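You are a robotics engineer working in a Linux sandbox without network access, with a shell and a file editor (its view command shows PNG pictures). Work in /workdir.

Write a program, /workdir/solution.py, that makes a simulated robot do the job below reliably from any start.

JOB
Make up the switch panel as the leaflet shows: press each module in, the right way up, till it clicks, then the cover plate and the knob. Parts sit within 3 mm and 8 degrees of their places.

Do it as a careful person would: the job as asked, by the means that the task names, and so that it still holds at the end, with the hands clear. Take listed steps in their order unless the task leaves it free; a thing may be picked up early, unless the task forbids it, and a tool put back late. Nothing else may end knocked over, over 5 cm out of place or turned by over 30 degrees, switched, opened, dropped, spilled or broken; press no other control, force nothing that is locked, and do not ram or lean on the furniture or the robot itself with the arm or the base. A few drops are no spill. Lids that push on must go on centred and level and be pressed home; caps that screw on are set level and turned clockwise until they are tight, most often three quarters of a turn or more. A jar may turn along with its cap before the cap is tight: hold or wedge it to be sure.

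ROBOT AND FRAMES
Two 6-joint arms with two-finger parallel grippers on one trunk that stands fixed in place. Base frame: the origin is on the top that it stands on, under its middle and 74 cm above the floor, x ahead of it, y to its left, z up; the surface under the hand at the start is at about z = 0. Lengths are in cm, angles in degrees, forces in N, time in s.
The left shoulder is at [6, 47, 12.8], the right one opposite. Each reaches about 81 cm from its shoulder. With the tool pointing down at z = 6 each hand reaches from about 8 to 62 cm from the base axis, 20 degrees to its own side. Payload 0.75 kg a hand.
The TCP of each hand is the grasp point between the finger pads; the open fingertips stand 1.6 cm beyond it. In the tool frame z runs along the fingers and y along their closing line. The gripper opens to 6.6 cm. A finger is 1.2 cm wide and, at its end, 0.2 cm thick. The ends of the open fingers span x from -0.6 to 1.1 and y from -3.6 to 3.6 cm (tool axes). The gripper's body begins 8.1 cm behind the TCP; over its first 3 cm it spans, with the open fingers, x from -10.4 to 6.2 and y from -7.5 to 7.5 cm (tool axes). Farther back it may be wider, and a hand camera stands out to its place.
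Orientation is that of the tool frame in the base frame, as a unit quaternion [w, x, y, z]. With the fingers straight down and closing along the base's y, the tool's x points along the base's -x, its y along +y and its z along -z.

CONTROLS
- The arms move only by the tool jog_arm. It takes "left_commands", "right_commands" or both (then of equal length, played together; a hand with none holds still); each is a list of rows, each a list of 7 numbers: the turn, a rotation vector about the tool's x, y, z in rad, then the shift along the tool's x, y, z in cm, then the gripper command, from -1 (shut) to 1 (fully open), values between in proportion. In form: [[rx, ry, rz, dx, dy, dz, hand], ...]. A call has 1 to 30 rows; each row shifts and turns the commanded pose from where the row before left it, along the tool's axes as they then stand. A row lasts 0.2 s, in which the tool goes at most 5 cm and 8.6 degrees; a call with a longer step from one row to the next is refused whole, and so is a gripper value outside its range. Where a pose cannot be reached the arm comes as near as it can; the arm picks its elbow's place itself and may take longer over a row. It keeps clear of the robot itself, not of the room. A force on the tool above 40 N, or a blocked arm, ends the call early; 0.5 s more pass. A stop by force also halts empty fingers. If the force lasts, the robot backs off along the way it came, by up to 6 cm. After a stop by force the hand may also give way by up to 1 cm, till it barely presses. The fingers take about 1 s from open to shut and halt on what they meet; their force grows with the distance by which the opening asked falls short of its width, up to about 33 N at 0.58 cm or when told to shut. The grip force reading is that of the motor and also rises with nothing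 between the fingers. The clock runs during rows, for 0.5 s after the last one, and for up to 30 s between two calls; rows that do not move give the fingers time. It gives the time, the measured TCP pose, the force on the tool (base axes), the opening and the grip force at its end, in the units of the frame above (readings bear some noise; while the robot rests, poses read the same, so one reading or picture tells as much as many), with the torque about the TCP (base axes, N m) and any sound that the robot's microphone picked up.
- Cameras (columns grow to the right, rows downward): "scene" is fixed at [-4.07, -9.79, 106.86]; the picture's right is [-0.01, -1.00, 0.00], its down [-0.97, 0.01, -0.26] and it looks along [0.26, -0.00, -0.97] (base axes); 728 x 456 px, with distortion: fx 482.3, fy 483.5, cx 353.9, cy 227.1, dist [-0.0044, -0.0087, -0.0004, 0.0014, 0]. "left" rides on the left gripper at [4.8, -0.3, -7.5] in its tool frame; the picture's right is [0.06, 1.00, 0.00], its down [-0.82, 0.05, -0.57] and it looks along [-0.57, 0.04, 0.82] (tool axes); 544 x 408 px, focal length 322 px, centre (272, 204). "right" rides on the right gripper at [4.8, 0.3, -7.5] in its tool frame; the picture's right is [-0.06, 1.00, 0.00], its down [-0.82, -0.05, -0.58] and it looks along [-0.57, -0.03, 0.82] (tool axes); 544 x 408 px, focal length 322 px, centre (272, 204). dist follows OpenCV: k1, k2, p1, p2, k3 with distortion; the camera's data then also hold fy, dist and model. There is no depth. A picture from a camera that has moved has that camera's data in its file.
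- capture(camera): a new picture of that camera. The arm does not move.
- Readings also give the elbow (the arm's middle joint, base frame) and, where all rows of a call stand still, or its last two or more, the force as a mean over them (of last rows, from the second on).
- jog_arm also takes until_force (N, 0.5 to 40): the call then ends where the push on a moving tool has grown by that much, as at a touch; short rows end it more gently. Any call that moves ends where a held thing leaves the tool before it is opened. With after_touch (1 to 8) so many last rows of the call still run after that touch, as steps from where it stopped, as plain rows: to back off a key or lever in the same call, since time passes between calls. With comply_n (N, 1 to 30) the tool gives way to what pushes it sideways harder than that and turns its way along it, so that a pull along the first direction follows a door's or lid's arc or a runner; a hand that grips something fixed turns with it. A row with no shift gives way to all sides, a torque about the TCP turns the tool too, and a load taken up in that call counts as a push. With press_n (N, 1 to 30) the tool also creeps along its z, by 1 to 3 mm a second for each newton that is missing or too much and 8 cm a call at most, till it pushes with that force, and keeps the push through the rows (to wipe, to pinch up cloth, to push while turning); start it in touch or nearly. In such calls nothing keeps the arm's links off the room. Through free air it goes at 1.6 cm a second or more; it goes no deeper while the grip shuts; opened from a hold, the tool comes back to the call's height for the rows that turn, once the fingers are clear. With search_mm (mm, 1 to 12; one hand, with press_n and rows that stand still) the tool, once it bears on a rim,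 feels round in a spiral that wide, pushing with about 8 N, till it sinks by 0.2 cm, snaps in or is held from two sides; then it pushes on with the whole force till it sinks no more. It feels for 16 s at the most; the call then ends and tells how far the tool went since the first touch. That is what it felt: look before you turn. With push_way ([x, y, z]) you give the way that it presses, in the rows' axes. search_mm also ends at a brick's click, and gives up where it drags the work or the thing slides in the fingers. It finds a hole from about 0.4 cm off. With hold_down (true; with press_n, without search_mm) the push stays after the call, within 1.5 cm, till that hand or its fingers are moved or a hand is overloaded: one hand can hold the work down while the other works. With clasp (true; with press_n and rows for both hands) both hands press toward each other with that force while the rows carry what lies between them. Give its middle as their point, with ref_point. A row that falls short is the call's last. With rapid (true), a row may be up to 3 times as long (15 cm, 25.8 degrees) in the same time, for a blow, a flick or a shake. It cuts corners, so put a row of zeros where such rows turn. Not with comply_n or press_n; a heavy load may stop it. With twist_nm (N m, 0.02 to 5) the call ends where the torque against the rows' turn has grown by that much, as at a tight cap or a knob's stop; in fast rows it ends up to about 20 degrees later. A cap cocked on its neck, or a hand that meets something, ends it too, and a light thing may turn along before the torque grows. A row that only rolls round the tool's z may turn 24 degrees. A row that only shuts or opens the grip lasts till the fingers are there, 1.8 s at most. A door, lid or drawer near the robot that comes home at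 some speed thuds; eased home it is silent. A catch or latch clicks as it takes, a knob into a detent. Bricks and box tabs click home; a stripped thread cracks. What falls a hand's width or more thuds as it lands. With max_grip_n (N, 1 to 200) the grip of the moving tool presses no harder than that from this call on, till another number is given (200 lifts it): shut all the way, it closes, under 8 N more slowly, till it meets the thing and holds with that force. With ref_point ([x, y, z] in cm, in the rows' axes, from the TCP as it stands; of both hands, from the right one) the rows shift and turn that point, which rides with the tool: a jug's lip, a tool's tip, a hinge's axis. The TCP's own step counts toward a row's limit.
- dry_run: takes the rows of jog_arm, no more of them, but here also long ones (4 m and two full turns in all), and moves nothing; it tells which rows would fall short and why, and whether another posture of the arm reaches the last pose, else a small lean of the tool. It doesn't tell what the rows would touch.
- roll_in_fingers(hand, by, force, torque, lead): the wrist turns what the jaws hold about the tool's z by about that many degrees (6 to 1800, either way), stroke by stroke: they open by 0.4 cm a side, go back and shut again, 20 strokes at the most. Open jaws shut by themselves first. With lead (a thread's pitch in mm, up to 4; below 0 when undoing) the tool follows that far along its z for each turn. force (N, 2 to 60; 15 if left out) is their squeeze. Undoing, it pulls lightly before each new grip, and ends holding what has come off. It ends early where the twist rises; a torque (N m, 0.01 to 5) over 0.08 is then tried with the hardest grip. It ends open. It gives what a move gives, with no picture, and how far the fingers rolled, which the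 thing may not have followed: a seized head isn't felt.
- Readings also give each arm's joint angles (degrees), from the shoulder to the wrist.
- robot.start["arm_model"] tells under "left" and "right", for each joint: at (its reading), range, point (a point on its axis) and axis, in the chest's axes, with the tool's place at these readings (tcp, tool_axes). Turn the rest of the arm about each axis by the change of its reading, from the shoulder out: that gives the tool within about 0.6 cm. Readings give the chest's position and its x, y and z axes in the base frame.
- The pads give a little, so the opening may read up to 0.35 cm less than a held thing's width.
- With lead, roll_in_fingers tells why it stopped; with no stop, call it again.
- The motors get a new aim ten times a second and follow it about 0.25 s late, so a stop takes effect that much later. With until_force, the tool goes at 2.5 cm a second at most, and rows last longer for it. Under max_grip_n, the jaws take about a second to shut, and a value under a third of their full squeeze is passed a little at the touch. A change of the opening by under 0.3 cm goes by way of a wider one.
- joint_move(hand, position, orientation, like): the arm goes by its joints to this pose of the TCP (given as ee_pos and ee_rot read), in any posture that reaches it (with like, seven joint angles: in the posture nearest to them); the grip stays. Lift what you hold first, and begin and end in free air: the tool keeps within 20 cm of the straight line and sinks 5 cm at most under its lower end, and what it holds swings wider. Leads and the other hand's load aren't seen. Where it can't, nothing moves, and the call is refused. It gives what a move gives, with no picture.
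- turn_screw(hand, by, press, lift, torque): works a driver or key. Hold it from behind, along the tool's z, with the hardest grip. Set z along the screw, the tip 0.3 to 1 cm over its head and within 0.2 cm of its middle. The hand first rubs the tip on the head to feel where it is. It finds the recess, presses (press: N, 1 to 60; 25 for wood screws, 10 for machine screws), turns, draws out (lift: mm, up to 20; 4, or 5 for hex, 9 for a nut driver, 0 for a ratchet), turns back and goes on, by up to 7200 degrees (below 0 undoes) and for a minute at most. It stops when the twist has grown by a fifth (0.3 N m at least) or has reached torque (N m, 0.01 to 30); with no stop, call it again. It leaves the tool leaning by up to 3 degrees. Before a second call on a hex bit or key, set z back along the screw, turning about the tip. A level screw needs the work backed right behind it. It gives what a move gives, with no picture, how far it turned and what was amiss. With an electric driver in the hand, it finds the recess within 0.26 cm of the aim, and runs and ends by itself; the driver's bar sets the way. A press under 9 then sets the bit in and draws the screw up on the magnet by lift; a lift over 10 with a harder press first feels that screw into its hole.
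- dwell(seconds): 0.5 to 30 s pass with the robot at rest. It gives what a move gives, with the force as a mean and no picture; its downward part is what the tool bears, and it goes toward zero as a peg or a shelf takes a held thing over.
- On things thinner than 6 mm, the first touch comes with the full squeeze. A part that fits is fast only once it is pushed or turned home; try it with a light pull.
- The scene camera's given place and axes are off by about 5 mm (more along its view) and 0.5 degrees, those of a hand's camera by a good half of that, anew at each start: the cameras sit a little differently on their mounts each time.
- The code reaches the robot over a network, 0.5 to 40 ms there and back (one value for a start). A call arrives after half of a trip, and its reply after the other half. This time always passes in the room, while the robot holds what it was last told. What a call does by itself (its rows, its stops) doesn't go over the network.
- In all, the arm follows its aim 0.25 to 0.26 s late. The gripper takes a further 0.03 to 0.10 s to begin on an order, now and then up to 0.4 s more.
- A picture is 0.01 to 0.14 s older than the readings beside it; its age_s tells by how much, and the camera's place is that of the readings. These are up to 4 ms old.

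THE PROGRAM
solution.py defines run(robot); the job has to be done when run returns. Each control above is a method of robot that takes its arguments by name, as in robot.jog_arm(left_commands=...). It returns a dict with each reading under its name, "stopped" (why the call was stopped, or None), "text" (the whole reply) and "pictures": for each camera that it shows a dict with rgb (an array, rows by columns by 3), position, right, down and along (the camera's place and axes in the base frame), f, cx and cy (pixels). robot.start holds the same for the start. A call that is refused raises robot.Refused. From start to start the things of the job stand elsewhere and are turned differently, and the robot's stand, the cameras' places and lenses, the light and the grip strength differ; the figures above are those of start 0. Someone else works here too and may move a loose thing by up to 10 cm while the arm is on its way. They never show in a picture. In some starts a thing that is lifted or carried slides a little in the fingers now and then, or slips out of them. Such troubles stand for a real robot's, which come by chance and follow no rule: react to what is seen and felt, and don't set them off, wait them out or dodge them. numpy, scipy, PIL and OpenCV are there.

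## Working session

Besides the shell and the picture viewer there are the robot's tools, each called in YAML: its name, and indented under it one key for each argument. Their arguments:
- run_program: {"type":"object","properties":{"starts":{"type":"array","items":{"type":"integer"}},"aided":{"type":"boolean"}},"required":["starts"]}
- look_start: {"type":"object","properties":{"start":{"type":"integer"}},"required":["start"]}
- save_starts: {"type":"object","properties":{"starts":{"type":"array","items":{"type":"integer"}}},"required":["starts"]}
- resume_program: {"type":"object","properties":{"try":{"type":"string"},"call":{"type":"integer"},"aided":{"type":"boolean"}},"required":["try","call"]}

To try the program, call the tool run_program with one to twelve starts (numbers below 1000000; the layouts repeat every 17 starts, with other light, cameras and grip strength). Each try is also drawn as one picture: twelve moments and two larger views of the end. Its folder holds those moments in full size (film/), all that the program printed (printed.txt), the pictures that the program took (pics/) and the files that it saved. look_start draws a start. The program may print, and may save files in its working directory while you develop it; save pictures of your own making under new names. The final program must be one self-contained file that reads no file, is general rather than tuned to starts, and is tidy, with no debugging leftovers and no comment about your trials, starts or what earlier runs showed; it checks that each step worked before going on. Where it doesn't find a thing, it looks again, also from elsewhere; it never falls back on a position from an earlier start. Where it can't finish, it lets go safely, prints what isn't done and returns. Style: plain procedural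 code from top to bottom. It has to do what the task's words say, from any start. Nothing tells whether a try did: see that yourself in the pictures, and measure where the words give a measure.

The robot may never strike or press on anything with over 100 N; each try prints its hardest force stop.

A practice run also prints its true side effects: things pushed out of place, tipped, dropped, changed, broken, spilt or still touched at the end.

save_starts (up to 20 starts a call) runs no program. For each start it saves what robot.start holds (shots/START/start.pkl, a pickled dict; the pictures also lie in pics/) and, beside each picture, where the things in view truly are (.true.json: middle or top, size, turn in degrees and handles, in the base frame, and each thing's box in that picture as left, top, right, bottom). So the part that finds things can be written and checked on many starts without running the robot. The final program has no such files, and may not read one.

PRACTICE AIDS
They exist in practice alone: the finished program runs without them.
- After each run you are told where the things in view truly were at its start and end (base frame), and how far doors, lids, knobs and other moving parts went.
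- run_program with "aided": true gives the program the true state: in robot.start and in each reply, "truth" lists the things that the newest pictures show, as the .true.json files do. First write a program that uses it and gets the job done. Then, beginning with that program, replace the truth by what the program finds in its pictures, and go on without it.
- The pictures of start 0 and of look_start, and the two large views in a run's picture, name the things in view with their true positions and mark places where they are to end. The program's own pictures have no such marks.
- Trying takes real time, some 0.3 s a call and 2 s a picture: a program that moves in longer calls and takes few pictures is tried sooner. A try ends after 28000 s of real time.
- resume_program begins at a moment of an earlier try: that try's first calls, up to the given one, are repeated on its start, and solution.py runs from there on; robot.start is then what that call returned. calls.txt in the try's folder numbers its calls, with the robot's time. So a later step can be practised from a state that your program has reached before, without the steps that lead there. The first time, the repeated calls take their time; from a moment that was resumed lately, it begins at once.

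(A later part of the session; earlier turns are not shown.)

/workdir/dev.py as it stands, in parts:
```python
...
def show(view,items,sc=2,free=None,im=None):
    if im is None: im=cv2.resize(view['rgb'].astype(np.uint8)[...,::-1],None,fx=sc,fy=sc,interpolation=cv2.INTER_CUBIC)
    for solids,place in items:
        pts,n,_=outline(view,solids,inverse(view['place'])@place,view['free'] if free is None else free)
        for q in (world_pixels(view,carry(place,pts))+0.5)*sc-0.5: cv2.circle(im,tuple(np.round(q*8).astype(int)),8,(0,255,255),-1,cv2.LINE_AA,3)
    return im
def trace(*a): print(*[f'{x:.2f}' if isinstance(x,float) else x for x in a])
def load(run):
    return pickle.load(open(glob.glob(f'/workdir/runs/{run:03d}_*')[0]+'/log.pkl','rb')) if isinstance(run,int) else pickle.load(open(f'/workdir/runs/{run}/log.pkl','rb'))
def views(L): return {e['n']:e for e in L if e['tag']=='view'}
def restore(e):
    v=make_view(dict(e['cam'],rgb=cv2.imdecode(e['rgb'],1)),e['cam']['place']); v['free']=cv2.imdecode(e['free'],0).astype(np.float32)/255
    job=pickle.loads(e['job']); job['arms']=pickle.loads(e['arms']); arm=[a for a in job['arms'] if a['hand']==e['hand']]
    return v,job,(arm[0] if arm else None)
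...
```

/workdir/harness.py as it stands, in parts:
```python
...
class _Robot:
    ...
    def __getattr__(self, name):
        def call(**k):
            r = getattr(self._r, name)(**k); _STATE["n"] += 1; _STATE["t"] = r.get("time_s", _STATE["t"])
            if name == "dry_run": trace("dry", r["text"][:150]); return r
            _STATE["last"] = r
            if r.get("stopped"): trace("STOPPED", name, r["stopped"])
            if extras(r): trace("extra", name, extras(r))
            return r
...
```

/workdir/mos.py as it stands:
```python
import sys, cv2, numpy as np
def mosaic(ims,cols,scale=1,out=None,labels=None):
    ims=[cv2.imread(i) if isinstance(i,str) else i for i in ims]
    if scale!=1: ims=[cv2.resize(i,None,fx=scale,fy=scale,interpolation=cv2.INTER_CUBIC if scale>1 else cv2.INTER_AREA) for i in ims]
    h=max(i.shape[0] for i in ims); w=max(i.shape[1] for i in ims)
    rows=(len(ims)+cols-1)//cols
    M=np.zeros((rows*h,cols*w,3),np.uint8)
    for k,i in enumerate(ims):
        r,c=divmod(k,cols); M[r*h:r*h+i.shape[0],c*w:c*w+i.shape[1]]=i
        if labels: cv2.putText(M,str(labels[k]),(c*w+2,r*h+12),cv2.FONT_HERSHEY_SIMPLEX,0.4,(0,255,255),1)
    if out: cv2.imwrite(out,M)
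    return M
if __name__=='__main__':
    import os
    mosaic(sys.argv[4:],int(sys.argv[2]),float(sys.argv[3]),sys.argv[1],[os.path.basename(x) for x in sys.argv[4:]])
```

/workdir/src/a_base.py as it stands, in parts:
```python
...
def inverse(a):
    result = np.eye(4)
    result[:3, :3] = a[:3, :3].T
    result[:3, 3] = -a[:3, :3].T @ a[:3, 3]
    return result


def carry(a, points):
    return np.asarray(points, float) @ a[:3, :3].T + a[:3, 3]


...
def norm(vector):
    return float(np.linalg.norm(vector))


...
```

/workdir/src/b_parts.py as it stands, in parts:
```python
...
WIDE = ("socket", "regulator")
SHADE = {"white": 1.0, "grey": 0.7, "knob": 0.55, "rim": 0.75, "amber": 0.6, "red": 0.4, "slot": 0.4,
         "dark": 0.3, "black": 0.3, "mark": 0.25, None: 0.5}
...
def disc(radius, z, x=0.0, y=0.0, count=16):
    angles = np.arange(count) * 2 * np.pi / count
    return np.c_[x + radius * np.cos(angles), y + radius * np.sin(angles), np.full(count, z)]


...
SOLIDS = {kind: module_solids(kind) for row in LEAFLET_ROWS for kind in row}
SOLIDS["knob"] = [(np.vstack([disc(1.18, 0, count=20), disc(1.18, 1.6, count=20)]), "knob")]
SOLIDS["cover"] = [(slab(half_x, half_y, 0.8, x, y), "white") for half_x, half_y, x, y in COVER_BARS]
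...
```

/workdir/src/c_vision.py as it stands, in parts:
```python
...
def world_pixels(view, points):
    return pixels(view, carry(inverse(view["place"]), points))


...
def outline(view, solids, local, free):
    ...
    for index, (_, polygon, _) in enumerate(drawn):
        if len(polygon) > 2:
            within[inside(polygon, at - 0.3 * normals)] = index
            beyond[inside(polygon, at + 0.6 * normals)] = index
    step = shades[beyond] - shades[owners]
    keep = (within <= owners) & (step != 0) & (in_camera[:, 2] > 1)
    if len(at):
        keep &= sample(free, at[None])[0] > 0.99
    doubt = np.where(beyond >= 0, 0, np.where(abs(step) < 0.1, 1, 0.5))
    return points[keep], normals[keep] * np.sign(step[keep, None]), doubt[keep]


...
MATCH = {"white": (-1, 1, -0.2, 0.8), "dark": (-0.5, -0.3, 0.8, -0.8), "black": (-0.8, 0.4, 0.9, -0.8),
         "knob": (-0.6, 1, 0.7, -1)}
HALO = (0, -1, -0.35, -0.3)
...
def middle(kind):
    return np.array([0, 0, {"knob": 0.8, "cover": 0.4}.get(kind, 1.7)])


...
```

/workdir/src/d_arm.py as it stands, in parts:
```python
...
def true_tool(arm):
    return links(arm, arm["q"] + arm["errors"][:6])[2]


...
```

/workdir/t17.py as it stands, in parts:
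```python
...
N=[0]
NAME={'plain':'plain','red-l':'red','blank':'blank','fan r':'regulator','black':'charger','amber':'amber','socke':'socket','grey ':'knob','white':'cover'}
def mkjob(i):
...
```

View /workdir/v/a.png

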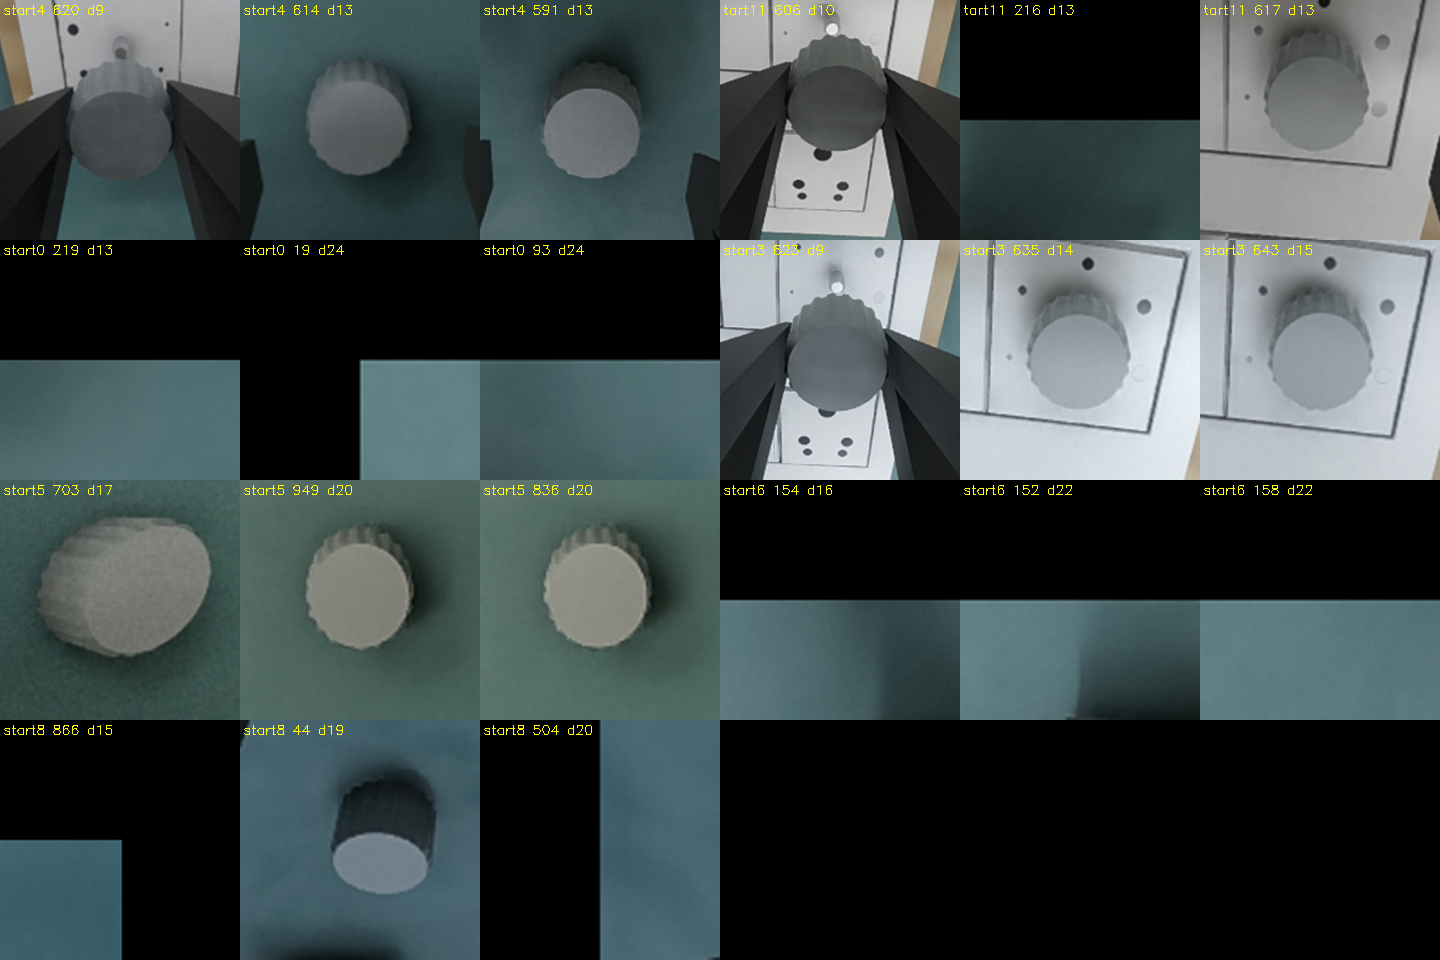

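```bash
cd /workdir && sed -i 's/if extras(r): trace("extra", name, extras(r))/if name != "capture" and extras(r) or r.get("heard") and name == "capture": trace("extra", name, extras(r))/' harness.py; awk '$1>=370 && $1<=420' runs/019_start8/trace.txt | grep -v -E "taken|dry" | cut -c1-170; echo; awk '$1>=862 && $1<=912' runs/019_start8/trace.txt | grep -v -E "taken|dry" | cut -c1-200
```

```text
 370  553.6 plan red 5.77 right [  2.88 -20.84] 4.50 [ 0.   -0.    0.    0.28  0.    2.82] [ 26.6  -11.42   4.4 ] 0
 373  563.7 track red 0.92 [-0.    0.01  0.01 -0.   -0.    0.  ]
 375  566.5 track red 0.88 [-0.02  0.04  0.09  0.02 -0.    0.08]
 375  566.5 face red 11.89
 377  570.5 grasp [-0.02  0.01  0.02]
 378  572.1 width 4.21 4.50
 380  575.1 slid? 0.80 0.75 [ 0.43  0.87  0.19 -0.09 -0.06  0.11]
 380  575.1 held 0.80 [ 0.27  0.29 -0.08 -0.06 -0.05  0.06]
 380  575.1 plan red 5.80 right held 4.50 [ 0.27 -0.29 -0.08  0.25  0.05  2.86] [ 26.6  -11.42   4.4 ] 0
 383  583.4 slid? 0.62 0.92 [ -0.33 -22.72   0.01   0.15   0.08  -0.79]
 383  583.4 held 0.92 [ -0.33 -22.72   0.01   0.15   0.08  -0.79]
 383  583.4 panel 0.91 [ 0.05  0.01 -0.07  0.01  0.07  0.06]
 383  583.4 plan red 11.75 right held 4.50 [-0.06 22.43 -0.02  0.38 -0.04  1.91] [  4. -14.   0.] None
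 387  597.1 slid? 0.44 0.77 [ 0.17 23.    0.11  0.15 -0.11  0.8 ]
 387  597.1 held 0.77 [ 0.17 23.    0.11  0.15 -0.11  0.8 ]
 387  597.1 plan red 8.78 right held 4.50 [ 0.13 -0.57  0.06  0.23  0.07  2.89] [ 26.6  -11.42   4.4 ] 0
 391  610.6 slid? 0.68 0.87 [ -0.19 -33.5   -0.26  -0.88  -0.06   0.17]
 391  610.6 held 0.87 [ -0.19 -33.5   -0.26  -0.88  -0.06   0.17]
 391  610.6 panel 0.90 [ 0.06  0.09 -0.07  0.03  0.07  0.05]
 391  610.6 plan red 8.96 right held 4.50 [-0.08 32.93 -0.16 -0.03  0.13  3.22] [ 26.6  -11.42   4.4 ] 0
 393  613.5 slid? 0.35 0.80 [ 0.21 33.37  0.19  0.64  0.08 -0.63]
 393  613.5 held 0.80 [ 0.21 33.37  0.19  0.64  0.08 -0.63]
 393  613.5 panel 0.96 [0.04 0.2  0.02 0.   0.03 0.03]
 393  613.5 plan red 10.01 right held 4.50 [ 0.13 -0.44 -0.01  0.22  0.06  2.88] [  4. -14.   0.] None
 395  618.6 slid? 0.71 0.95 [ -0.79 -24.37   0.21  -0.37   0.02  -0.35]
 395  618.6 held 0.95 [ -0.79 -24.37   0.21  -0.37   0.02  -0.35]
 395  618.6 plan red 12.04 right held 4.50 [-0.66 23.93  0.23  0.04  0.04  2.52] [  4. -14.   0.] None
 399  629.0 slid? 0.55 0.85 [ 0.02 24.3  -0.64  0.47 -0.06  0.19]
 399  629.0 held 0.85 [ 0.02 24.3  -0.64  0.47 -0.06  0.19]
 399  629.0 plan red 10.08 right held 4.50 [-0.7  -0.38 -0.27  0.21  0.1   2.9 ] [  4. -14.   0.] None
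 403  639.5 held 0.81 [ 0.01 -0.04 -0.04 -0.01 -0.    0.01]
 410  649.7 plan red 5.00 right [  3.99 -14.63] 4.50 [  0.    -0.   180.    -0.28   0.     2.82] [ 26.6  -11.42   4.4 ] 0
 413  658.0 track red 0.99 [ 0.01  0.03 -0.    0.    0.    0.01]
 415  660.4 track red 0.92 [ 0.02  0.04 -0.11 -0.   -0.02  0.04]
 415  660.4 face red 17.50
 416  662.4 grasp [ 0.05 -0.04  0.06]
 417  664.0 width 4.21 4.50
 419  667.0 held 0.80 [ 0.04  0.18  0.06 -0.06  0.04  0.13]
 419  667.0 plan red 5.00 right held 4.50 [  -0.29   -0.07 -179.94   -0.06    0.04    2.83] [ 26.6  -11.42   4.4 ] 0

 862 1022.6 plan red 5.90 left [19.89 12.05] 4.50 [ 0.   -8.    0.    0.25  0.    2.86] [19.35 -6.85  4.4 ] 0
 864 1027.6 track red 0.97 [ 0.03  0.02  0.01 -0.    0.   -0.  ]
 866 1030.1 track red 0.82 [-0.14  0.04 -0.15 -0.01 -0.05  0.07]
 866 1030.1 face red 14.27
 867 1032.1 grasp [ 0.07 -0.01  0.02]
 868 1033.8 width 4.24 4.50
 870 1036.7 held 0.85 [-0.02  0.14 -0.03 -0.12 -0.02  0.17]
 870 1036.7 plan red 5.26 left held 4.50 [-0.02 -8.14 -0.03  0.06  0.02  2.93] [19.35 -6.85  4.4 ] 0
 872 1041.2 slid? 0.78 0.77 [ 0.15  0.    0.05 -0.01 -0.    0.03]
 872 1041.2 held 0.78 [ 0.02 -0.03  0.   -0.    0.    0.01]
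 872 1041.2 panel 0.82 [-0.13  0.49 -0.31  0.04 -0.06  0.1 ]
 872 1041.2 miss [ 1.5  -0.12  0.13 -0.27  0.69  3.71]
 877 1049.4 slid? 0.78 0.77 [ 0.17  0.2   0.09 -0.01  0.    0.03]
 877 1049.4 held 0.78 [0.03 0.07 0.01 0.   0.   0.01]
 877 1049.4 panel 0.82 [ 0.16  0.5  -0.21  0.04 -0.01  0.11]
 877 1049.4 miss [-0.3  -0.57 -0.05  0.01 -0.02  0.01]
 879 1052.7 held 0.77 [0.01 0.01 0.01 0.   0.   0.01]
 879 1052.7 panel 0.79 [ 0.05  0.12 -0.1   0.02 -0.04  0.09]
 879 1052.7 lowered [ 0.05 -0.01  1.77  0.06 -0.    1.77] [-0.07  0.15 -0.1 ]
 883 1057.4 panel 0.86 [-0.14  0.2  -0.15  0.01 -0.06  0.05]
 883 1057.4 lies 0.56 [-7.32 -1.11 -2.85 -0.14  0.08  0.32]
 895 1079.8 press 8 [ 0.09 -0.14  1.1 ]
 896 1081.7 press 14 [ 0.09 -0.25  1.11]
 897 1083.7 press 20 [ 0.09 -0.37  1.11]
 898 1085.6 press 26 [ 0.1  -0.7   0.85]
 899 1087.5 press 30 [ 0.09 -1.44  0.58]
 900 1089.5 press 30 [ 0.09 -1.46  0.58]
 905 1095.5 panel 0.86 [-0.15  0.34 -0.1   0.02 -0.05  0.03]
 905 1095.5 lies 0.55 [ 7.35 -0.72  1.99 -0.03 -0.03  0.69]
 910 1110.2 cover 0.58 1.00 [  0.    -0.   -86.29  29.78 -35.88   1.6 ]
 910 1110.2 parts [('cover', 30.0, -36.0), ('blank', 7.0, -34.0), ('red', -4.0, -37.0), ('socket', 38.0, -2.0), ('socket', 36.0, 25.0), ('knob', 9.0, 17.0)]
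```

```bash
cd /workdir && awk '$1>=883 && $1<=895' runs/019_start8/trace.txt | cut -c1-200; cat > t40.py <<'E'
from dev import *
L=load('019_start8'); V=views(L)
ims=[]
for n in (380,383,387,391,877,879,883,905):
    v,job,arm=restore(V[n]); it=[]
    if arm['held']: it=[(SOLIDS['red'],true_tool(arm)@arm['held']['in_hand'])]
    im=show(v,it,sc=2)[100:700,250:850].copy(); cv2.putText(im,str(n),(5,20),0,0.7,(0,0,255),2); ims.append(im)
    print(n,[(t['centre'],t['yaw'],t['tilt']) for t in V[n]['truth'] if 'red' in t['name'] and t['centre'][2]>3])
mosaic(ims,4,0.75,'v/a.png')
E
python3 t40.py
```

```text
 883 1057.4 extra capture {'taken': ''}
 883 1057.4 panel 0.86 [-0.14  0.2  -0.15  0.01 -0.06  0.05]
 883 1057.4 lies 0.56 [-7.32 -1.11 -2.85 -0.14  0.08  0.32]
 895 1079.8 press 8 [ 0.09 -0.14  1.1 ]
380 [([2.6, -21.0, 12.9], 90.0, 1)]
383 [([26.2, -11.3, 12.5], -90.0, 0)]
387 [([0.5, -14.1, 12.8], -180.0, 23)]
391 [([26.3, -11.1, 12.5], -90.0, 1)]
877 [([26.2, -11.1, 4.8], -90.0, 0), ([19.0, -6.5, 8.9], -90.0, 2)]
879 [([26.2, -11.1, 4.8], -90.0, 0), ([18.9, -6.5, 6.8], -90.0, 0)]
883 [([26.2, -11.1, 4.8], -90.0, 0), ([18.9, -7.1, 6.4], -90.0, 24)]
905 [([26.2, -11.1, 4.8], -90.0, 0), ([18.9, -7.3, 6.1], -90.0, 74)]
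```

View /workdir/v/a.png

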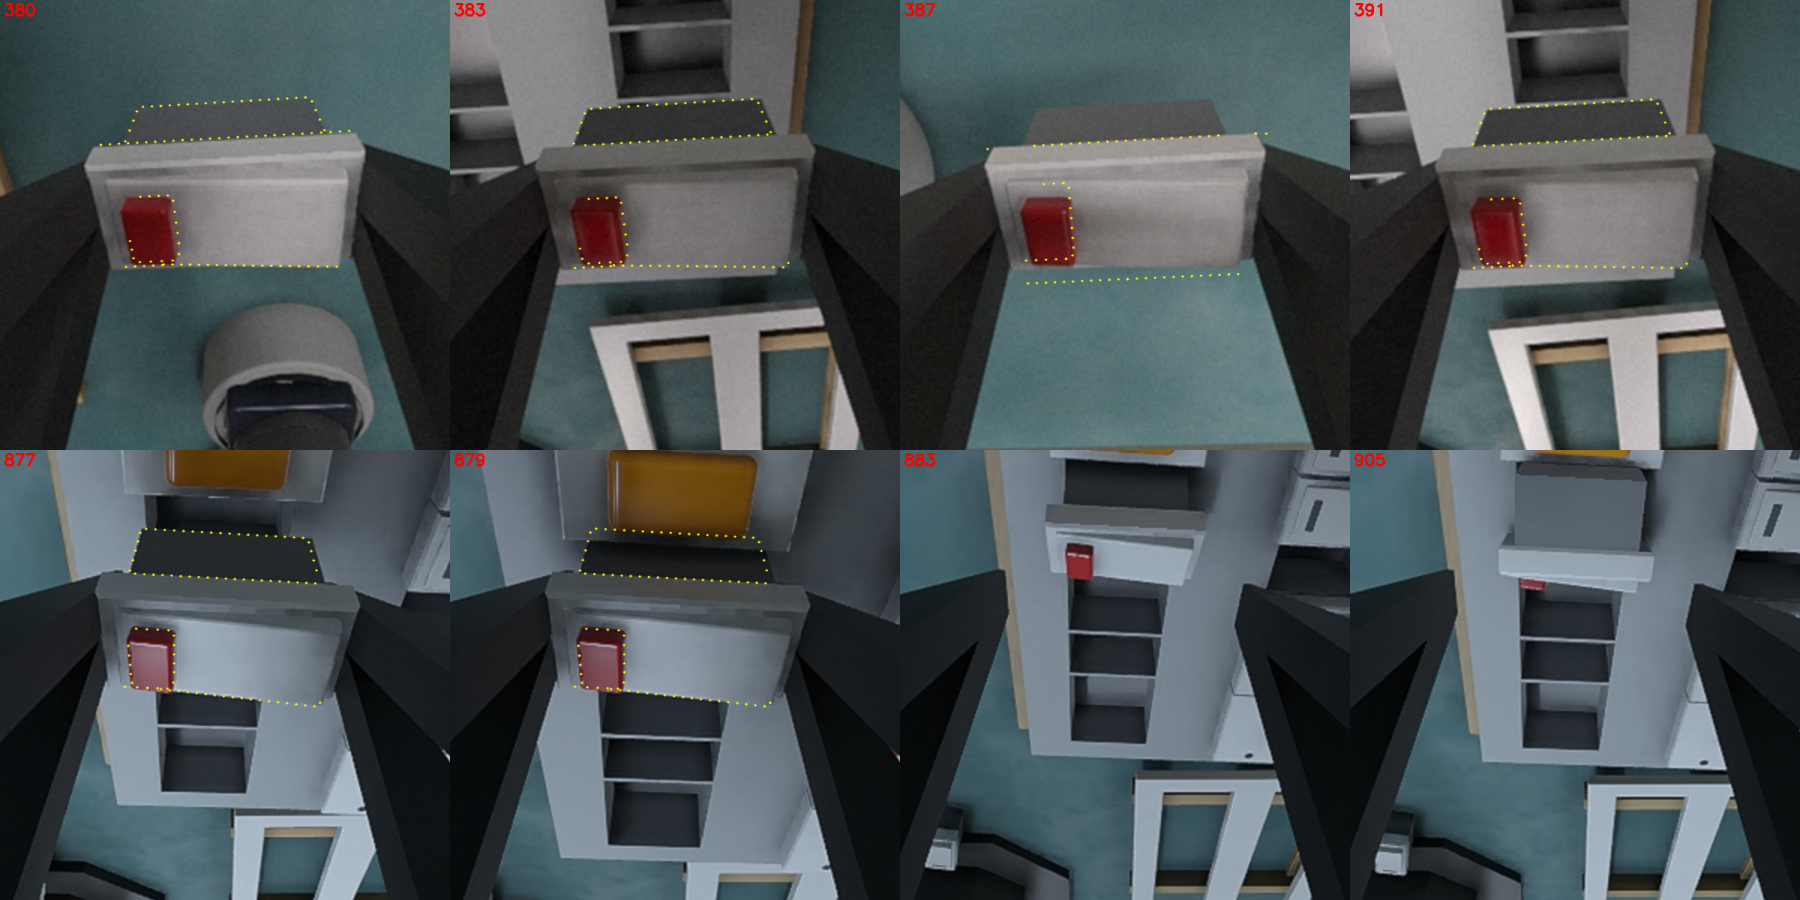

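```bash
cd /workdir && cat > t42.py <<'E'
from dev import *
import re
NAME={'plain':'plain','red-l':'red','blank':'blank','fan r':'regulator','black':'charger','amber':'amber','socke':'socket','grey ':'knob','white':'cover'}
SEAT={'plain':4.7,'red':4.8,'blank':4.5,'regulator':5.05,'charger':4.5,'amber':4.7,'socket':4.5,'knob':6.85,'cover':5.55}
for run in sys.argv[1:]:
    L=load(run); V=views(L); T=open(f'runs/{run}/trace.txt').read().split('\n'); print(run); ns=sorted(V)
    for i,l in enumerate(T):
        w=l.split()
        if len(w)>2 and w[2]=='lowered':
            n=int(w[0]); e=V[n]; arms=pickle.loads(e['arms']); arm=[a for a in arms if a['hand']==e['hand']][0]; held=arm['held']; k=held['kind']
            nums=[float(x) for x in re.findall(r'-?\d+\.?\d*',l.split('lowered')[1])]
            c=carry(true_tool(arm)@held['in_hand'],middle(k))
            def tr(e):
                ts=[t for t in e['truth'] if NAME.get(t['name'][:5])==k and t['centre'][2]>4]
                return min(ts,key=lambda t:norm(np.array(t['centre'])-c)) if ts else None
            t=tr(e); t2=tr(V[ns[ns.index(n)+1]]); t0=tr(V[ns[ns.index(n)-1]])
            if t and t2: print(f" {n:4d} {e['hand'][0]} {k:9s} est {nums[2]:.2f} true {t['centre'][2]-SEAT[k]:.2f} err {nums[2]-t['centre'][2]+SEAT[k]:+.2f} xy {nums[0]:+.2f} {nums[1]:+.2f} tilt {t['tilt']} | before {t0['centre'][2]-SEAT[k]:.1f} after {t2['centre'][2]-SEAT[k]:.2f} tilt {t2['tilt']}")
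E
python3 t42.py 019_start5 019_start6 019_start10 019_start8 | head -70
```

```text
019_start5
   52 r plain     est 1.43 true 1.70 err -0.27 xy +0.10 -0.07 tilt 1 | before 4.1 after 1.60 tilt 8
  118 r plain     est 1.46 true 1.70 err -0.24 xy -0.07 -0.03 tilt 0 | before 0.1 after 1.60 tilt 9
  181 r plain     est 1.60 true 1.80 err -0.20 xy -0.05 -0.06 tilt 1 | before 4.1 after 1.60 tilt 3
  219 r plain     est 1.43 true 1.60 err -0.17 xy -0.08 -0.04 tilt 1 | before 0.2 after 1.60 tilt 1
  254 r red       est 1.59 true 1.80 err -0.21 xy -0.04 -0.11 tilt 1 | before 4.0 after 1.60 tilt 2
  284 r blank     est 1.43 true 1.50 err -0.07 xy +0.05 +0.08 tilt 1 | before 3.8 after 1.50 tilt 1
  316 r regulator est 1.46 true 1.45 err +0.01 xy +0.04 -0.07 tilt 1 | before 3.9 after 0.15 tilt 0
  349 l charger   est 1.50 true 1.50 err +0.00 xy +0.02 -0.01 tilt 1 | before 3.9 after 1.50 tilt 4
  382 r amber     est 1.52 true 1.60 err -0.08 xy -0.03 +0.03 tilt 1 | before 4.1 after 1.60 tilt 3
  417 r red       est 1.51 true 1.80 err -0.29 xy -0.03 -0.13 tilt 1 | before 4.1 after 1.60 tilt 2
  448 r socket    est 1.50 true 1.60 err -0.10 xy +0.04 -0.07 tilt 1 | before 3.9 after 0.20 tilt 0
  644 r socket    est 1.43 true 1.50 err -0.07 xy +0.06 -0.04 tilt 1 | before 3.8 after 0.20 tilt 0
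  725 r red       est 2.54 true 2.80 err -0.26 xy -0.35 +0.08 tilt 17 | before 4.0 after 2.80 tilt 19
  727 r red       est 2.93 true 2.80 err +0.13 xy -1.15 +0.14 tilt 19 | before 2.8 after 0.00 tilt 0
  756 r red       est 1.41 true 1.60 err -0.19 xy -0.05 -0.08 tilt 1 | before 4.0 after 1.60 tilt 1
  788 r cover     est 0.49 true 0.65 err -0.16 xy +0.01 +0.00 tilt 1 | before 2.2 after 0.15 tilt 0
019_start6
   53 r plain     est 1.72 true 1.90 err -0.18 xy -0.05 -0.05 tilt 1 | before 4.2 after 1.60 tilt 5
   81 r plain     est 1.54 true 1.70 err -0.16 xy -0.03 -0.05 tilt 1 | before 4.2 after 1.60 tilt 2
  130 r plain     est 1.43 true 1.70 err -0.27 xy -0.06 -0.05 tilt 1 | before 4.0 after 1.60 tilt 9
  181 r plain     est 1.47 true 1.70 err -0.23 xy -0.03 -0.07 tilt 1 | before 3.9 after 1.70 tilt 1
  211 r red       est 1.47 true 1.70 err -0.23 xy -0.07 -0.12 tilt 1 | before 3.9 after 1.60 tilt 2
  258 r blank     est 1.42 true 1.50 err -0.08 xy +0.06 +0.07 tilt 1 | before 3.8 after 1.50 tilt 1
  290 r regulator est 1.24 true 1.45 err -0.21 xy +0.06 -0.11 tilt 2 | before 3.9 after 0.15 tilt 0
  325 l charger   est 1.93 true 2.00 err -0.07 xy -0.05 -0.06 tilt 1 | before 3.8 after 1.60 tilt 3
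  371 r amber     est 1.51 true 1.50 err +0.01 xy +0.02 -0.05 tilt 1 | before 3.9 after 1.60 tilt 2
  401 r red       est 1.69 true 1.90 err -0.21 xy +0.00 -0.11 tilt 1 | before 4.2 after 1.60 tilt 1
  435 r socket    est 1.30 true 1.40 err -0.10 xy +0.04 -0.06 tilt 1 | before 3.8 after 0.20 tilt 0
  537 r red       est 1.36 true 1.60 err -0.24 xy -0.05 -0.10 tilt 1 | before 3.8 after 1.50 tilt 8
  589 r socket    est 1.38 true 1.50 err -0.12 xy +0.02 -0.08 tilt 1 | before 3.6 after 0.20 tilt 0
  735 r cover     est 0.58 true 0.75 err -0.17 xy +0.03 +0.04 tilt 0 | before 2.0 after 0.15 tilt 0
019_start10
   55 l plain     est 1.56 true 1.70 err -0.14 xy +0.01 -0.06 tilt 0 | before 3.8 after 1.60 tilt 1
   87 l plain     est 1.83 true 2.00 err -0.17 xy -0.06 -0.03 tilt 1 | before 0.1 after 1.60 tilt 7
  125 r plain     est 1.44 true 1.70 err -0.26 xy -0.07 -0.05 tilt 0 | before 0.1 after 1.70 tilt 0
  156 r plain     est 1.70 true 1.90 err -0.20 xy -0.09 +0.02 tilt 0 | before 0.0 after 1.60 tilt 1
  200 r red       est 1.53 true 1.60 err -0.07 xy -0.04 -0.11 tilt 1 | before 3.9 after 1.60 tilt 1
  232 l blank     est 1.61 true 1.70 err -0.09 xy +0.01 +0.04 tilt 1 | before 3.7 after 1.60 tilt 3
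  261 l regulator est 1.56 true 1.55 err +0.01 xy -0.07 -0.06 tilt 1 | before 3.9 after 0.15 tilt 0
  295 l charger   est 1.67 true 1.80 err -0.13 xy -0.02 -0.07 tilt 1 | before 3.9 after 1.60 tilt 7
  328 r amber     est 1.85 true 2.00 err -0.15 xy -0.03 -0.04 tilt 1 | before 3.7 after 1.60 tilt 5
  368 l red       est 1.76 true 2.00 err -0.24 xy -0.02 -0.01 tilt 1 | before 4.0 after 1.60 tilt 9
  400 l socket    est 1.85 true 1.80 err +0.05 xy -0.04 +0.03 tilt 1 | before 3.9 after 0.20 tilt 0
  433 r red       est 1.83 true 1.90 err -0.07 xy +0.08 +0.00 tilt 1 | before 4.0 after 1.60 tilt 5
  477 l socket    est 1.56 true 1.60 err -0.04 xy -0.02 +0.01 tilt 1 | before 3.8 after 0.20 tilt 0
  506 r cover     est 0.74 true 0.85 err -0.11 xy +0.03 +0.01 tilt 0 | before 2.2 after 0.15 tilt 0
019_start8
   54 l plain     est 1.76 true 2.00 err -0.24 xy +0.04 -0.11 tilt 0 | before 4.2 after 1.60 tilt 8
   84 l plain     est 1.68 true 1.80 err -0.12 xy +0.03 -0.02 tilt 0 | before 3.9 after 1.60 tilt 7
  115 l plain     est 1.73 true 2.00 err -0.27 xy +0.04 -0.10 tilt 0 | before 3.9 after 1.60 tilt 4
  429 r red       est 1.54 true 1.60 err -0.06 xy +0.04 -0.07 tilt 1 | before 3.9 after 1.50 tilt 8
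  580 r blank     est 1.42 true 1.50 err -0.08 xy +0.10 +0.03 tilt 1 | before 3.8 after 1.50 tilt 1
  629 r regulator est 1.43 true 1.45 err -0.02 xy +0.02 -0.07 tilt 1 | before 3.9 after 0.15 tilt 0
  662 l charger   est 1.63 true 1.70 err -0.07 xy -0.02 -0.01 tilt 0 | before 3.9 after 1.60 tilt 1
  694 r amber     est 1.58 true 1.70 err -0.12 xy -0.01 +0.05 tilt 0 | before 3.7 after 1.60 tilt 9
  879 l red       est 1.77 true 2.00 err -0.23 xy +0.05 -0.01 tilt 0 | before 4.1 after 1.60 tilt 24
 1045 r red       est 3.50 true 3.70 err -0.20 xy -0.40 +0.11 tilt 22 | before 4.2 after 1.30 tilt 67
 1083 l red       est 3.87 true 4.20 err -0.33 xy +0.50 +0.10 tilt 1 | before 4.2 after 1.30 tilt 66
 1105 l red       est 3.67 true 3.90 err -0.23 xy -0.41 +0.03 tilt 35 | before 4.2 after 1.30 tilt 71
 1197 r red       est 3.47 true 3.60 err -0.13 xy -0.68 +0.07 tilt 22 | before 4.1 after 1.40 tilt 83
 1252 r red       est 3.17 true 3.50 err -0.33 xy -1.43 +0.08 tilt 1 | before 4.2 after 1.40 tilt 57
 1635 r socket    est 4.30 true 4.40 err -0.10 xy -0.39 +0.13 tilt 3 | before 4.3 after 4.30 tilt 2Traceback (most recent call last):
  File "/workdir/t42.py", line 16, in <module>
    t=tr(e); t2=tr(V[ns[ns.index(n)+1]]); t0=tr(V[ns[ns.index(n)-1]])
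                     ~~^^^^^^^^^^^^^^^
IndexError: list index out of range
```

```bash
cd /workdir && awk '$1>=455 && $1<=757' runs/019_start5/trace.txt | grep -v -E "taken|dry|LOOK FURTHER red \[.* 1.5\]|panel|track|face|grasp|width" | cut -c1-220 | head -90
```

```text
 456  770.4 extra jog_arm {'heard': 'snap'}
 456  770.4 press 8 [-0.    0.02 -0.02]
 460  774.2 lies 1.00 [-0.39 -0.75 -0.15 -0.01 -0.04 -0.15]
 460  774.2 STEP red
 460  774.2 plan red 6.01 right [ 16.4  -27.97] 4.50 [  0.    -0.   180.    -0.28   0.     3.82] [ 23.57 -18.33   4.38] 0
 468  786.5 held 0.84 [ 0.18  0.23 -0.06  0.03  0.02  0.46]
 468  786.5 plan red 5.02 right held 4.50 [  0.36   0.28 179.94  -0.29   0.02   4.18] [ 23.57 -18.33   4.38] 0
 469  789.2 STOPPED jog_arm stopped in row 11 (right hand): the held thing left the tool; the commanded pose is now the measured one
 469  789.2 extra jog_arm {'stopped': 'stopped in row 11 (right hand): the held thing left the tool; the commanded pose is now the measured one'}
 469  789.2 DID NOT FOLLOW False [  1.2   -5.99   7.19  -0.31   0.12 -19.12]
 469  789.2 LOST red 2.16 [ 21.61 -20.85  12.29]
 474  795.8 cover 0.33 0.70 [  0.    -0.04 -89.71  38.99 -37.38   1.61]
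 474  795.8 parts [('cover', 39.0, -37.0), ('socket', 43.0, 16.0), ('knob', 11.0, 19.0)]
 474  795.8 LOOK FURTHER red 0
 475  795.8 cover 0.33 0.70 [  0.    -0.04 -89.7   38.98 -37.38   1.61]
 475  795.8 parts [('cover', 39.0, -37.0), ('socket', 43.0, 16.0), ('knob', 11.0, 19.0)]
 475  795.8 LOOK FURTHER red [ 38.98 -37.38   2.01]
 477  800.6 LOOK FURTHER red [43.37 15.89  1.68]
 480  806.1 LOOK FURTHER red [10.87 18.92  0.78]
 482  809.7 LOOK FURTHER red 45
 485  814.7 cover 0.29 0.69 [  0.    -0.04 -89.73  38.99 -37.38   1.61]
 485  814.7 parts [('cover', 39.0, -37.0), ('socket', 43.0, 16.0), ('knob', 11.0, 18.0)]
 485  814.7 LOOK FURTHER red -45
 488  824.3 cover 0.30 0.69 [  0.    -0.04 -89.77  38.99 -37.38   1.61]
 488  824.3 parts [('cover', 39.0, -37.0), ('socket', 43.0, 16.0), ('knob', 11.0, 18.0)]
 582 1031.8 STEP socket
 582 1031.8 plan socket 10.73 left [43.42 15.95] 4.50 [ 0.   -0.    0.    0.28  0.    2.82] [22.  6.  0.] None
 594 1053.7 held 0.95 [ 0.31  0.1   0.04 -0.02  0.   -0.07]
 594 1053.7 plan socket 10.76 left held 4.50 [ 0.31 -0.1   0.04  0.32 -0.01  2.7 ] [22.  6.  0.] None
 596 1056.4 held 0.97 [ 0.09  0.04  0.02 -0.   -0.   -0.  ]
 602 1066.1 plan socket 5.72 right [21.81  6.02] 4.50 [ 12.56  -0.   179.56  -0.25   0.     2.86] [ 23.57 -21.71   4.38] 0
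 611 1085.6 held 1.00 [ 0.17  0.18 -0.43  0.    0.   -0.01]
 611 1085.6 plan socket 6.64 right held 4.50 [ 12.81   0.31 179.13  -0.37   0.     2.73] [ 23.57 -21.71   4.38] 0
 613 1088.6 held 0.95 [ 0.03  0.05 -0.05  0.01  0.   -0.  ]
 613 1088.6 miss [-2.02  1.17 -0.14 -0.01 -0.69  3.84]
 619 1098.5 slid? 0.08 0.75 [-4.9   7.82  2.75  0.01  0.06 -0.62]
 619 1098.5 held 0.75 [-4.9   7.82  2.75  0.01  0.06 -0.62]
 619 1098.5 plan socket 12.13 right held 4.50 [ -24.74    7.63 -176.14   -0.44    0.03    2.15] [  8. -12.   0.] None
 622 1105.8 held 0.80 [-0.38 -0.01 -0.07 -0.    0.01  0.  ]
 628 1116.6 plan socket 5.64 right [  7.89 -12.23] 4.50 [ 0.   -0.    0.    0.28  0.    2.82] [ 23.57 -21.71   4.38] 0
 637 1135.7 held 0.96 [-0.05 -0.16 -0.14  0.04  0.02 -0.05]
 637 1135.7 plan socket 7.13 right held 4.50 [-0.05  0.16 -0.14  0.28 -0.02  2.61] [ 23.57 -21.71   4.38] 0
 639 1140.1 held 0.97 [-0.   -0.07 -0.01 -0.   -0.   -0.  ]
 639 1140.1 miss [-1.97  1.09  0.07 -0.13 -0.33  4.07]
 642 1144.1 held 0.96 [ 0.  -0.1 -0.  -0.  -0.   0. ]
 642 1144.1 miss [ 0.12 -0.11  0.17  0.04  0.02 -0.11]
 644 1147.2 held 0.97 [-0.03 -0.02 -0.04  0.   -0.   -0.  ]
 644 1147.2 lowered [ 0.06 -0.04  1.43  0.01  0.01  1.43] [-0.96 -1.05  0.23]
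 648 1153.1 lies 0.99 [-0.75  0.39 -0.11 -0.01 -0.    0.04]
 652 1159.9 extra jog_arm {'heard': 'snap'}
 652 1159.9 press 8 [ 0.04  0.04 -0.08]
 656 1163.7 lies 0.99 [-0.65  0.54 -0.1  -0.02 -0.02 -0.07]
 656 1163.7 STEP red
 656 1163.7 LOOK FURTHER red 0
 658 1167.2 cover 0.32 0.69 [  0.    -0.04 -89.72  38.99 -37.38   1.61]
 658 1167.2 parts [('cover', 39.0, -37.0), ('knob', 11.0, 19.0), ('socket', 7.0, -18.0)]
 658 1167.2 LOOK FURTHER red [ 38.99 -37.38   2.01]
 660 1171.8 LOOK FURTHER red [  7.33 -18.17   1.69]
 662 1175.4 plan blank 25.13 right [  7.46 -17.81] 4.50 [-125.04    0.    129.48   -1.01    0.      2.38] [  9.47 -11.15   0.99] None
 670 1187.8 slid? 0.80 0.77 [-0.3   0.3   0.17  0.09 -0.    0.  ]
 670 1187.8 held 0.80 [-0.16  0.09  0.14  0.09 -0.    0.01]
 670 1187.8 plan red 23.85 right held 4.50 [ 124.79    0.02 -129.43   -1.07   -0.01    2.39] [  9.47 -11.15   0.99] None
 672 1191.1 slid? 0.57 0.73 [ 0.28  2.54 -0.21 -0.01  0.01  0.02]
 672 1191.1 held 0.73 [ 0.28  2.54 -0.21 -0.01  0.01  0.02]
 678 1202.4 plan blank 20.16 right [  9.4 -11. ] 4.50 [  0.   -48.     0.    -0.7    0.     3.63] [ 8. 10.  0.] None
 689 1226.1 slid? 0.77 0.75 [-0.29 -0.89  0.25  0.06  0.01  0.02]
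 689 1226.1 held 0.77 [-0.08 -0.1   0.18  0.04  0.02  0.07]
 689 1226.1 plan red 12.96 right held 4.50 [ -0.15 -47.9    0.13  -0.72  -0.02   3.69] [ 8. 10.  0.] None
 692 1233.3 slid? 0.78 0.76 [-0.23 -1.38  0.19  0.05 -0.01 -0.12]
 692 1233.3 held 0.78 [-0.03 -0.04  0.11  0.   -0.   -0.  ]
 698 1245.6 plan red 9.28 right [8.   9.85] 4.50 [0.   8.   0.   0.31 0.   2.78] [ 23.57 -18.33   4.38] 0
 714 1278.7 held 0.83 [ 0.24  0.27 -0.11 -0.01 -0.07  0.06]
 714 1278.7 plan red 5.93 right held 4.50 [ 0.23  7.73 -0.13  0.23  0.07  2.84] [ 23.57 -18.33   4.38] 0
 716 1282.0 slid? 0.70 0.83 [ -1.5  -22.91  -0.56  -0.11   0.27  -0.19]
 716 1282.0 held 0.83 [ -1.5  -22.91  -0.56  -0.11   0.27  -0.19]
 716 1282.0 plan red 10.81 right held 4.50 [-1.29 30.64 -0.54  0.3  -0.19  2.53] [ 23.57 -18.33   4.38] 0
 718 1284.5 slid? 0.65 0.84 [ 0.81  8.38  0.65  0.06 -0.23  0.1 ]
 718 1284.5 held 0.84 [ 0.81  8.38  0.65  0.06 -0.23  0.1 ]
 718 1284.5 plan red 13.84 right held 4.50 [-0.35 22.27 -0.03  0.31  0.04  2.69] [ 23.57 -18.33   4.38] 0
 720 1286.6 held 0.81 [ 0.05 -0.01 -0.1  -0.   -0.    0.01]
 720 1286.6 miss [-2.04  1.5   0.46 -0.3  -1.58  3.7 ]
 723 1290.6 slid? 0.71 0.79 [-1.09  0.14 -0.44  0.02  0.02 -0.07]
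 723 1290.6 held 0.71 [-0.04  0.02 -0.01 -0.01 -0.01 -0.01]
 723 1290.6 miss [ 0.29 -0.4  -0.13 -0.03 -0.01  0.05]
 725 1294.4 slid? 0.11 0.82 [-0.44  9.16 -0.13  0.1  -0.03 -0.62]
 725 1294.4 held 0.82 [-0.44  9.16 -0.13  0.1  -0.03 -0.62]
 725 1294.4 lowered [-0.35  0.08  2.54  0.19  0.08  2.5 ] [ 0.    8.91 -0.58]
 727 1297.0 slid? 0.15 0.81 [ 0.53 19.36  0.07  0.52 -0.02 -0.61]
 727 1297.0 held 0.81 [ 0.53 19.36  0.07  0.52 -0.02 -0.61]
 727 1297.0 lowered [-1.15  0.14  2.93  0.49  0.19  2.52] [-1.14 27.94 -1.35]
```

```bash
cd /workdir && python3 - <<'E'
s=open('src/b_parts.py').read()
s=s.replace('''SHADE = {"white": 1.0, "grey": 0.7, "knob": 0.55, "rim": 0.75,''','''SHADE = {"white": 1.0, "grey": 0.7, "knob": 0.55, "ribs": 0.48, "rim": 0.75,''')
s=s.replace('''SOLIDS["knob"] = [(np.vstack([disc(1.18, 0, count=20), disc(1.18, 1.6, count=20)]), "knob")]''',
'''SOLIDS["knob"] = [(np.vstack([disc(1.17, 0, count=20), disc(1.17, 1.45, count=20)]), "ribs"), (disc(1.125, 1.6, count=20), "knob")]''')
open('src/b_parts.py','w').write(s)
s=open('src/c_vision.py').read()
s=s.replace('''doubt = np.where(beyond >= 0, 0, np.where(abs(step) < 0.1, 1, 0.5))''','''doubt = np.where(abs(step) < 0.09, 1, np.where(beyond >= 0, 0, 0.5))''')
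s=s.replace('''"knob": (-0.6, 1, 0.7, -1)}''','''"knob": (-0.6, 1, 0.5, -1), "ribs": (-0.5, 0.4, 0.8, -1)}''')
open('src/c_vision.py','w').write(s)
E
cat > t43.py <<'E'
from dev import *
def wire(v,solids,place,im,sc):
    for pts,paint in solids:
        if len(pts)<8 or np.ptp(pts[:,2])<1e-6: E=[(i,(i+1)%len(pts)) for i in range(len(pts))]
        else:
            H=ConvexHull(pts); eye=carry(inverse(place),v['place'][:3,3]); fr=H.equations[:,:3]@eye+H.equations[:,3]>0; E=[]
            for f,(s,nb) in enumerate(zip(H.simplices,H.neighbors)):
                for k in range(3):
                    if fr[f] and H.equations[f,:3]@H.equations[nb[k],:3]<0.99: E.append((s[(k+1)%3],s[(k+2)%3]))
        at=(world_pixels(v,carry(place,pts))+0.5)*sc-0.5
        for a,b in E:
            for t in np.linspace(0,1,int(norm(at[a]-at[b])/12)+2): cv2.circle(im,tuple(np.round((at[a]*(1-t)+at[b]*t)*8).astype(int)),8,(0,255,255),-1,cv2.LINE_AA,3)
ims=[]
for a in sys.argv[1:]:
    run,ns=a.split(':'); V=views(load(run))
    for n in map(int,ns.split(',')):
        v,job,arm=restore(V[n]); sc=4; im=show(v,[],sc=sc); im=np.clip(im*(230/np.percentile(im[400:1000,700:1500],98)),0,255).astype(np.uint8)
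        wire(v,SOLIDS[arm['held']['kind']],true_tool(arm)@arm['held']['in_hand'],im,sc)
        im=im[380:1030,650:1550].copy(); cv2.putText(im,f'{run} {n}',(5,20),0,0.7,(0,0,255),2); ims.append(im)
mosaic(ims,2,1,'v/a.png')
E
grep -m8 -B1 "held 4.50" runs/019_start10/trace.txt | grep plan | cut -c1-60; python3 t43.py 019_start8:380,870,48,76
```

```text
  49  111.5 plan plain 5.75 left held 4.50 [ 0.2  -0.11  0.0
  81  158.9 plan plain 5.04 left held 4.50 [ 0.36  0.04 -0.1
 112  209.2 plan plain 5.02 right held 4.50 [  -0.12    0.27
 150  269.3 plan plain 5.92 right held 4.50 [ 25.4   -0.17 1
 194  332.8 plan red 5.03 right held 4.50 [  -0.3    -0.38 -
 224  381.0 plan blank 8.03 left held 4.50 [ -25.3     0.37 
 255  427.5 plan regulator 7.91 left held 4.50 [ -0.04 -23.6
 286  483.8 plan charger 6.26 left held 4.50 [-0.45 -0.26  0
```

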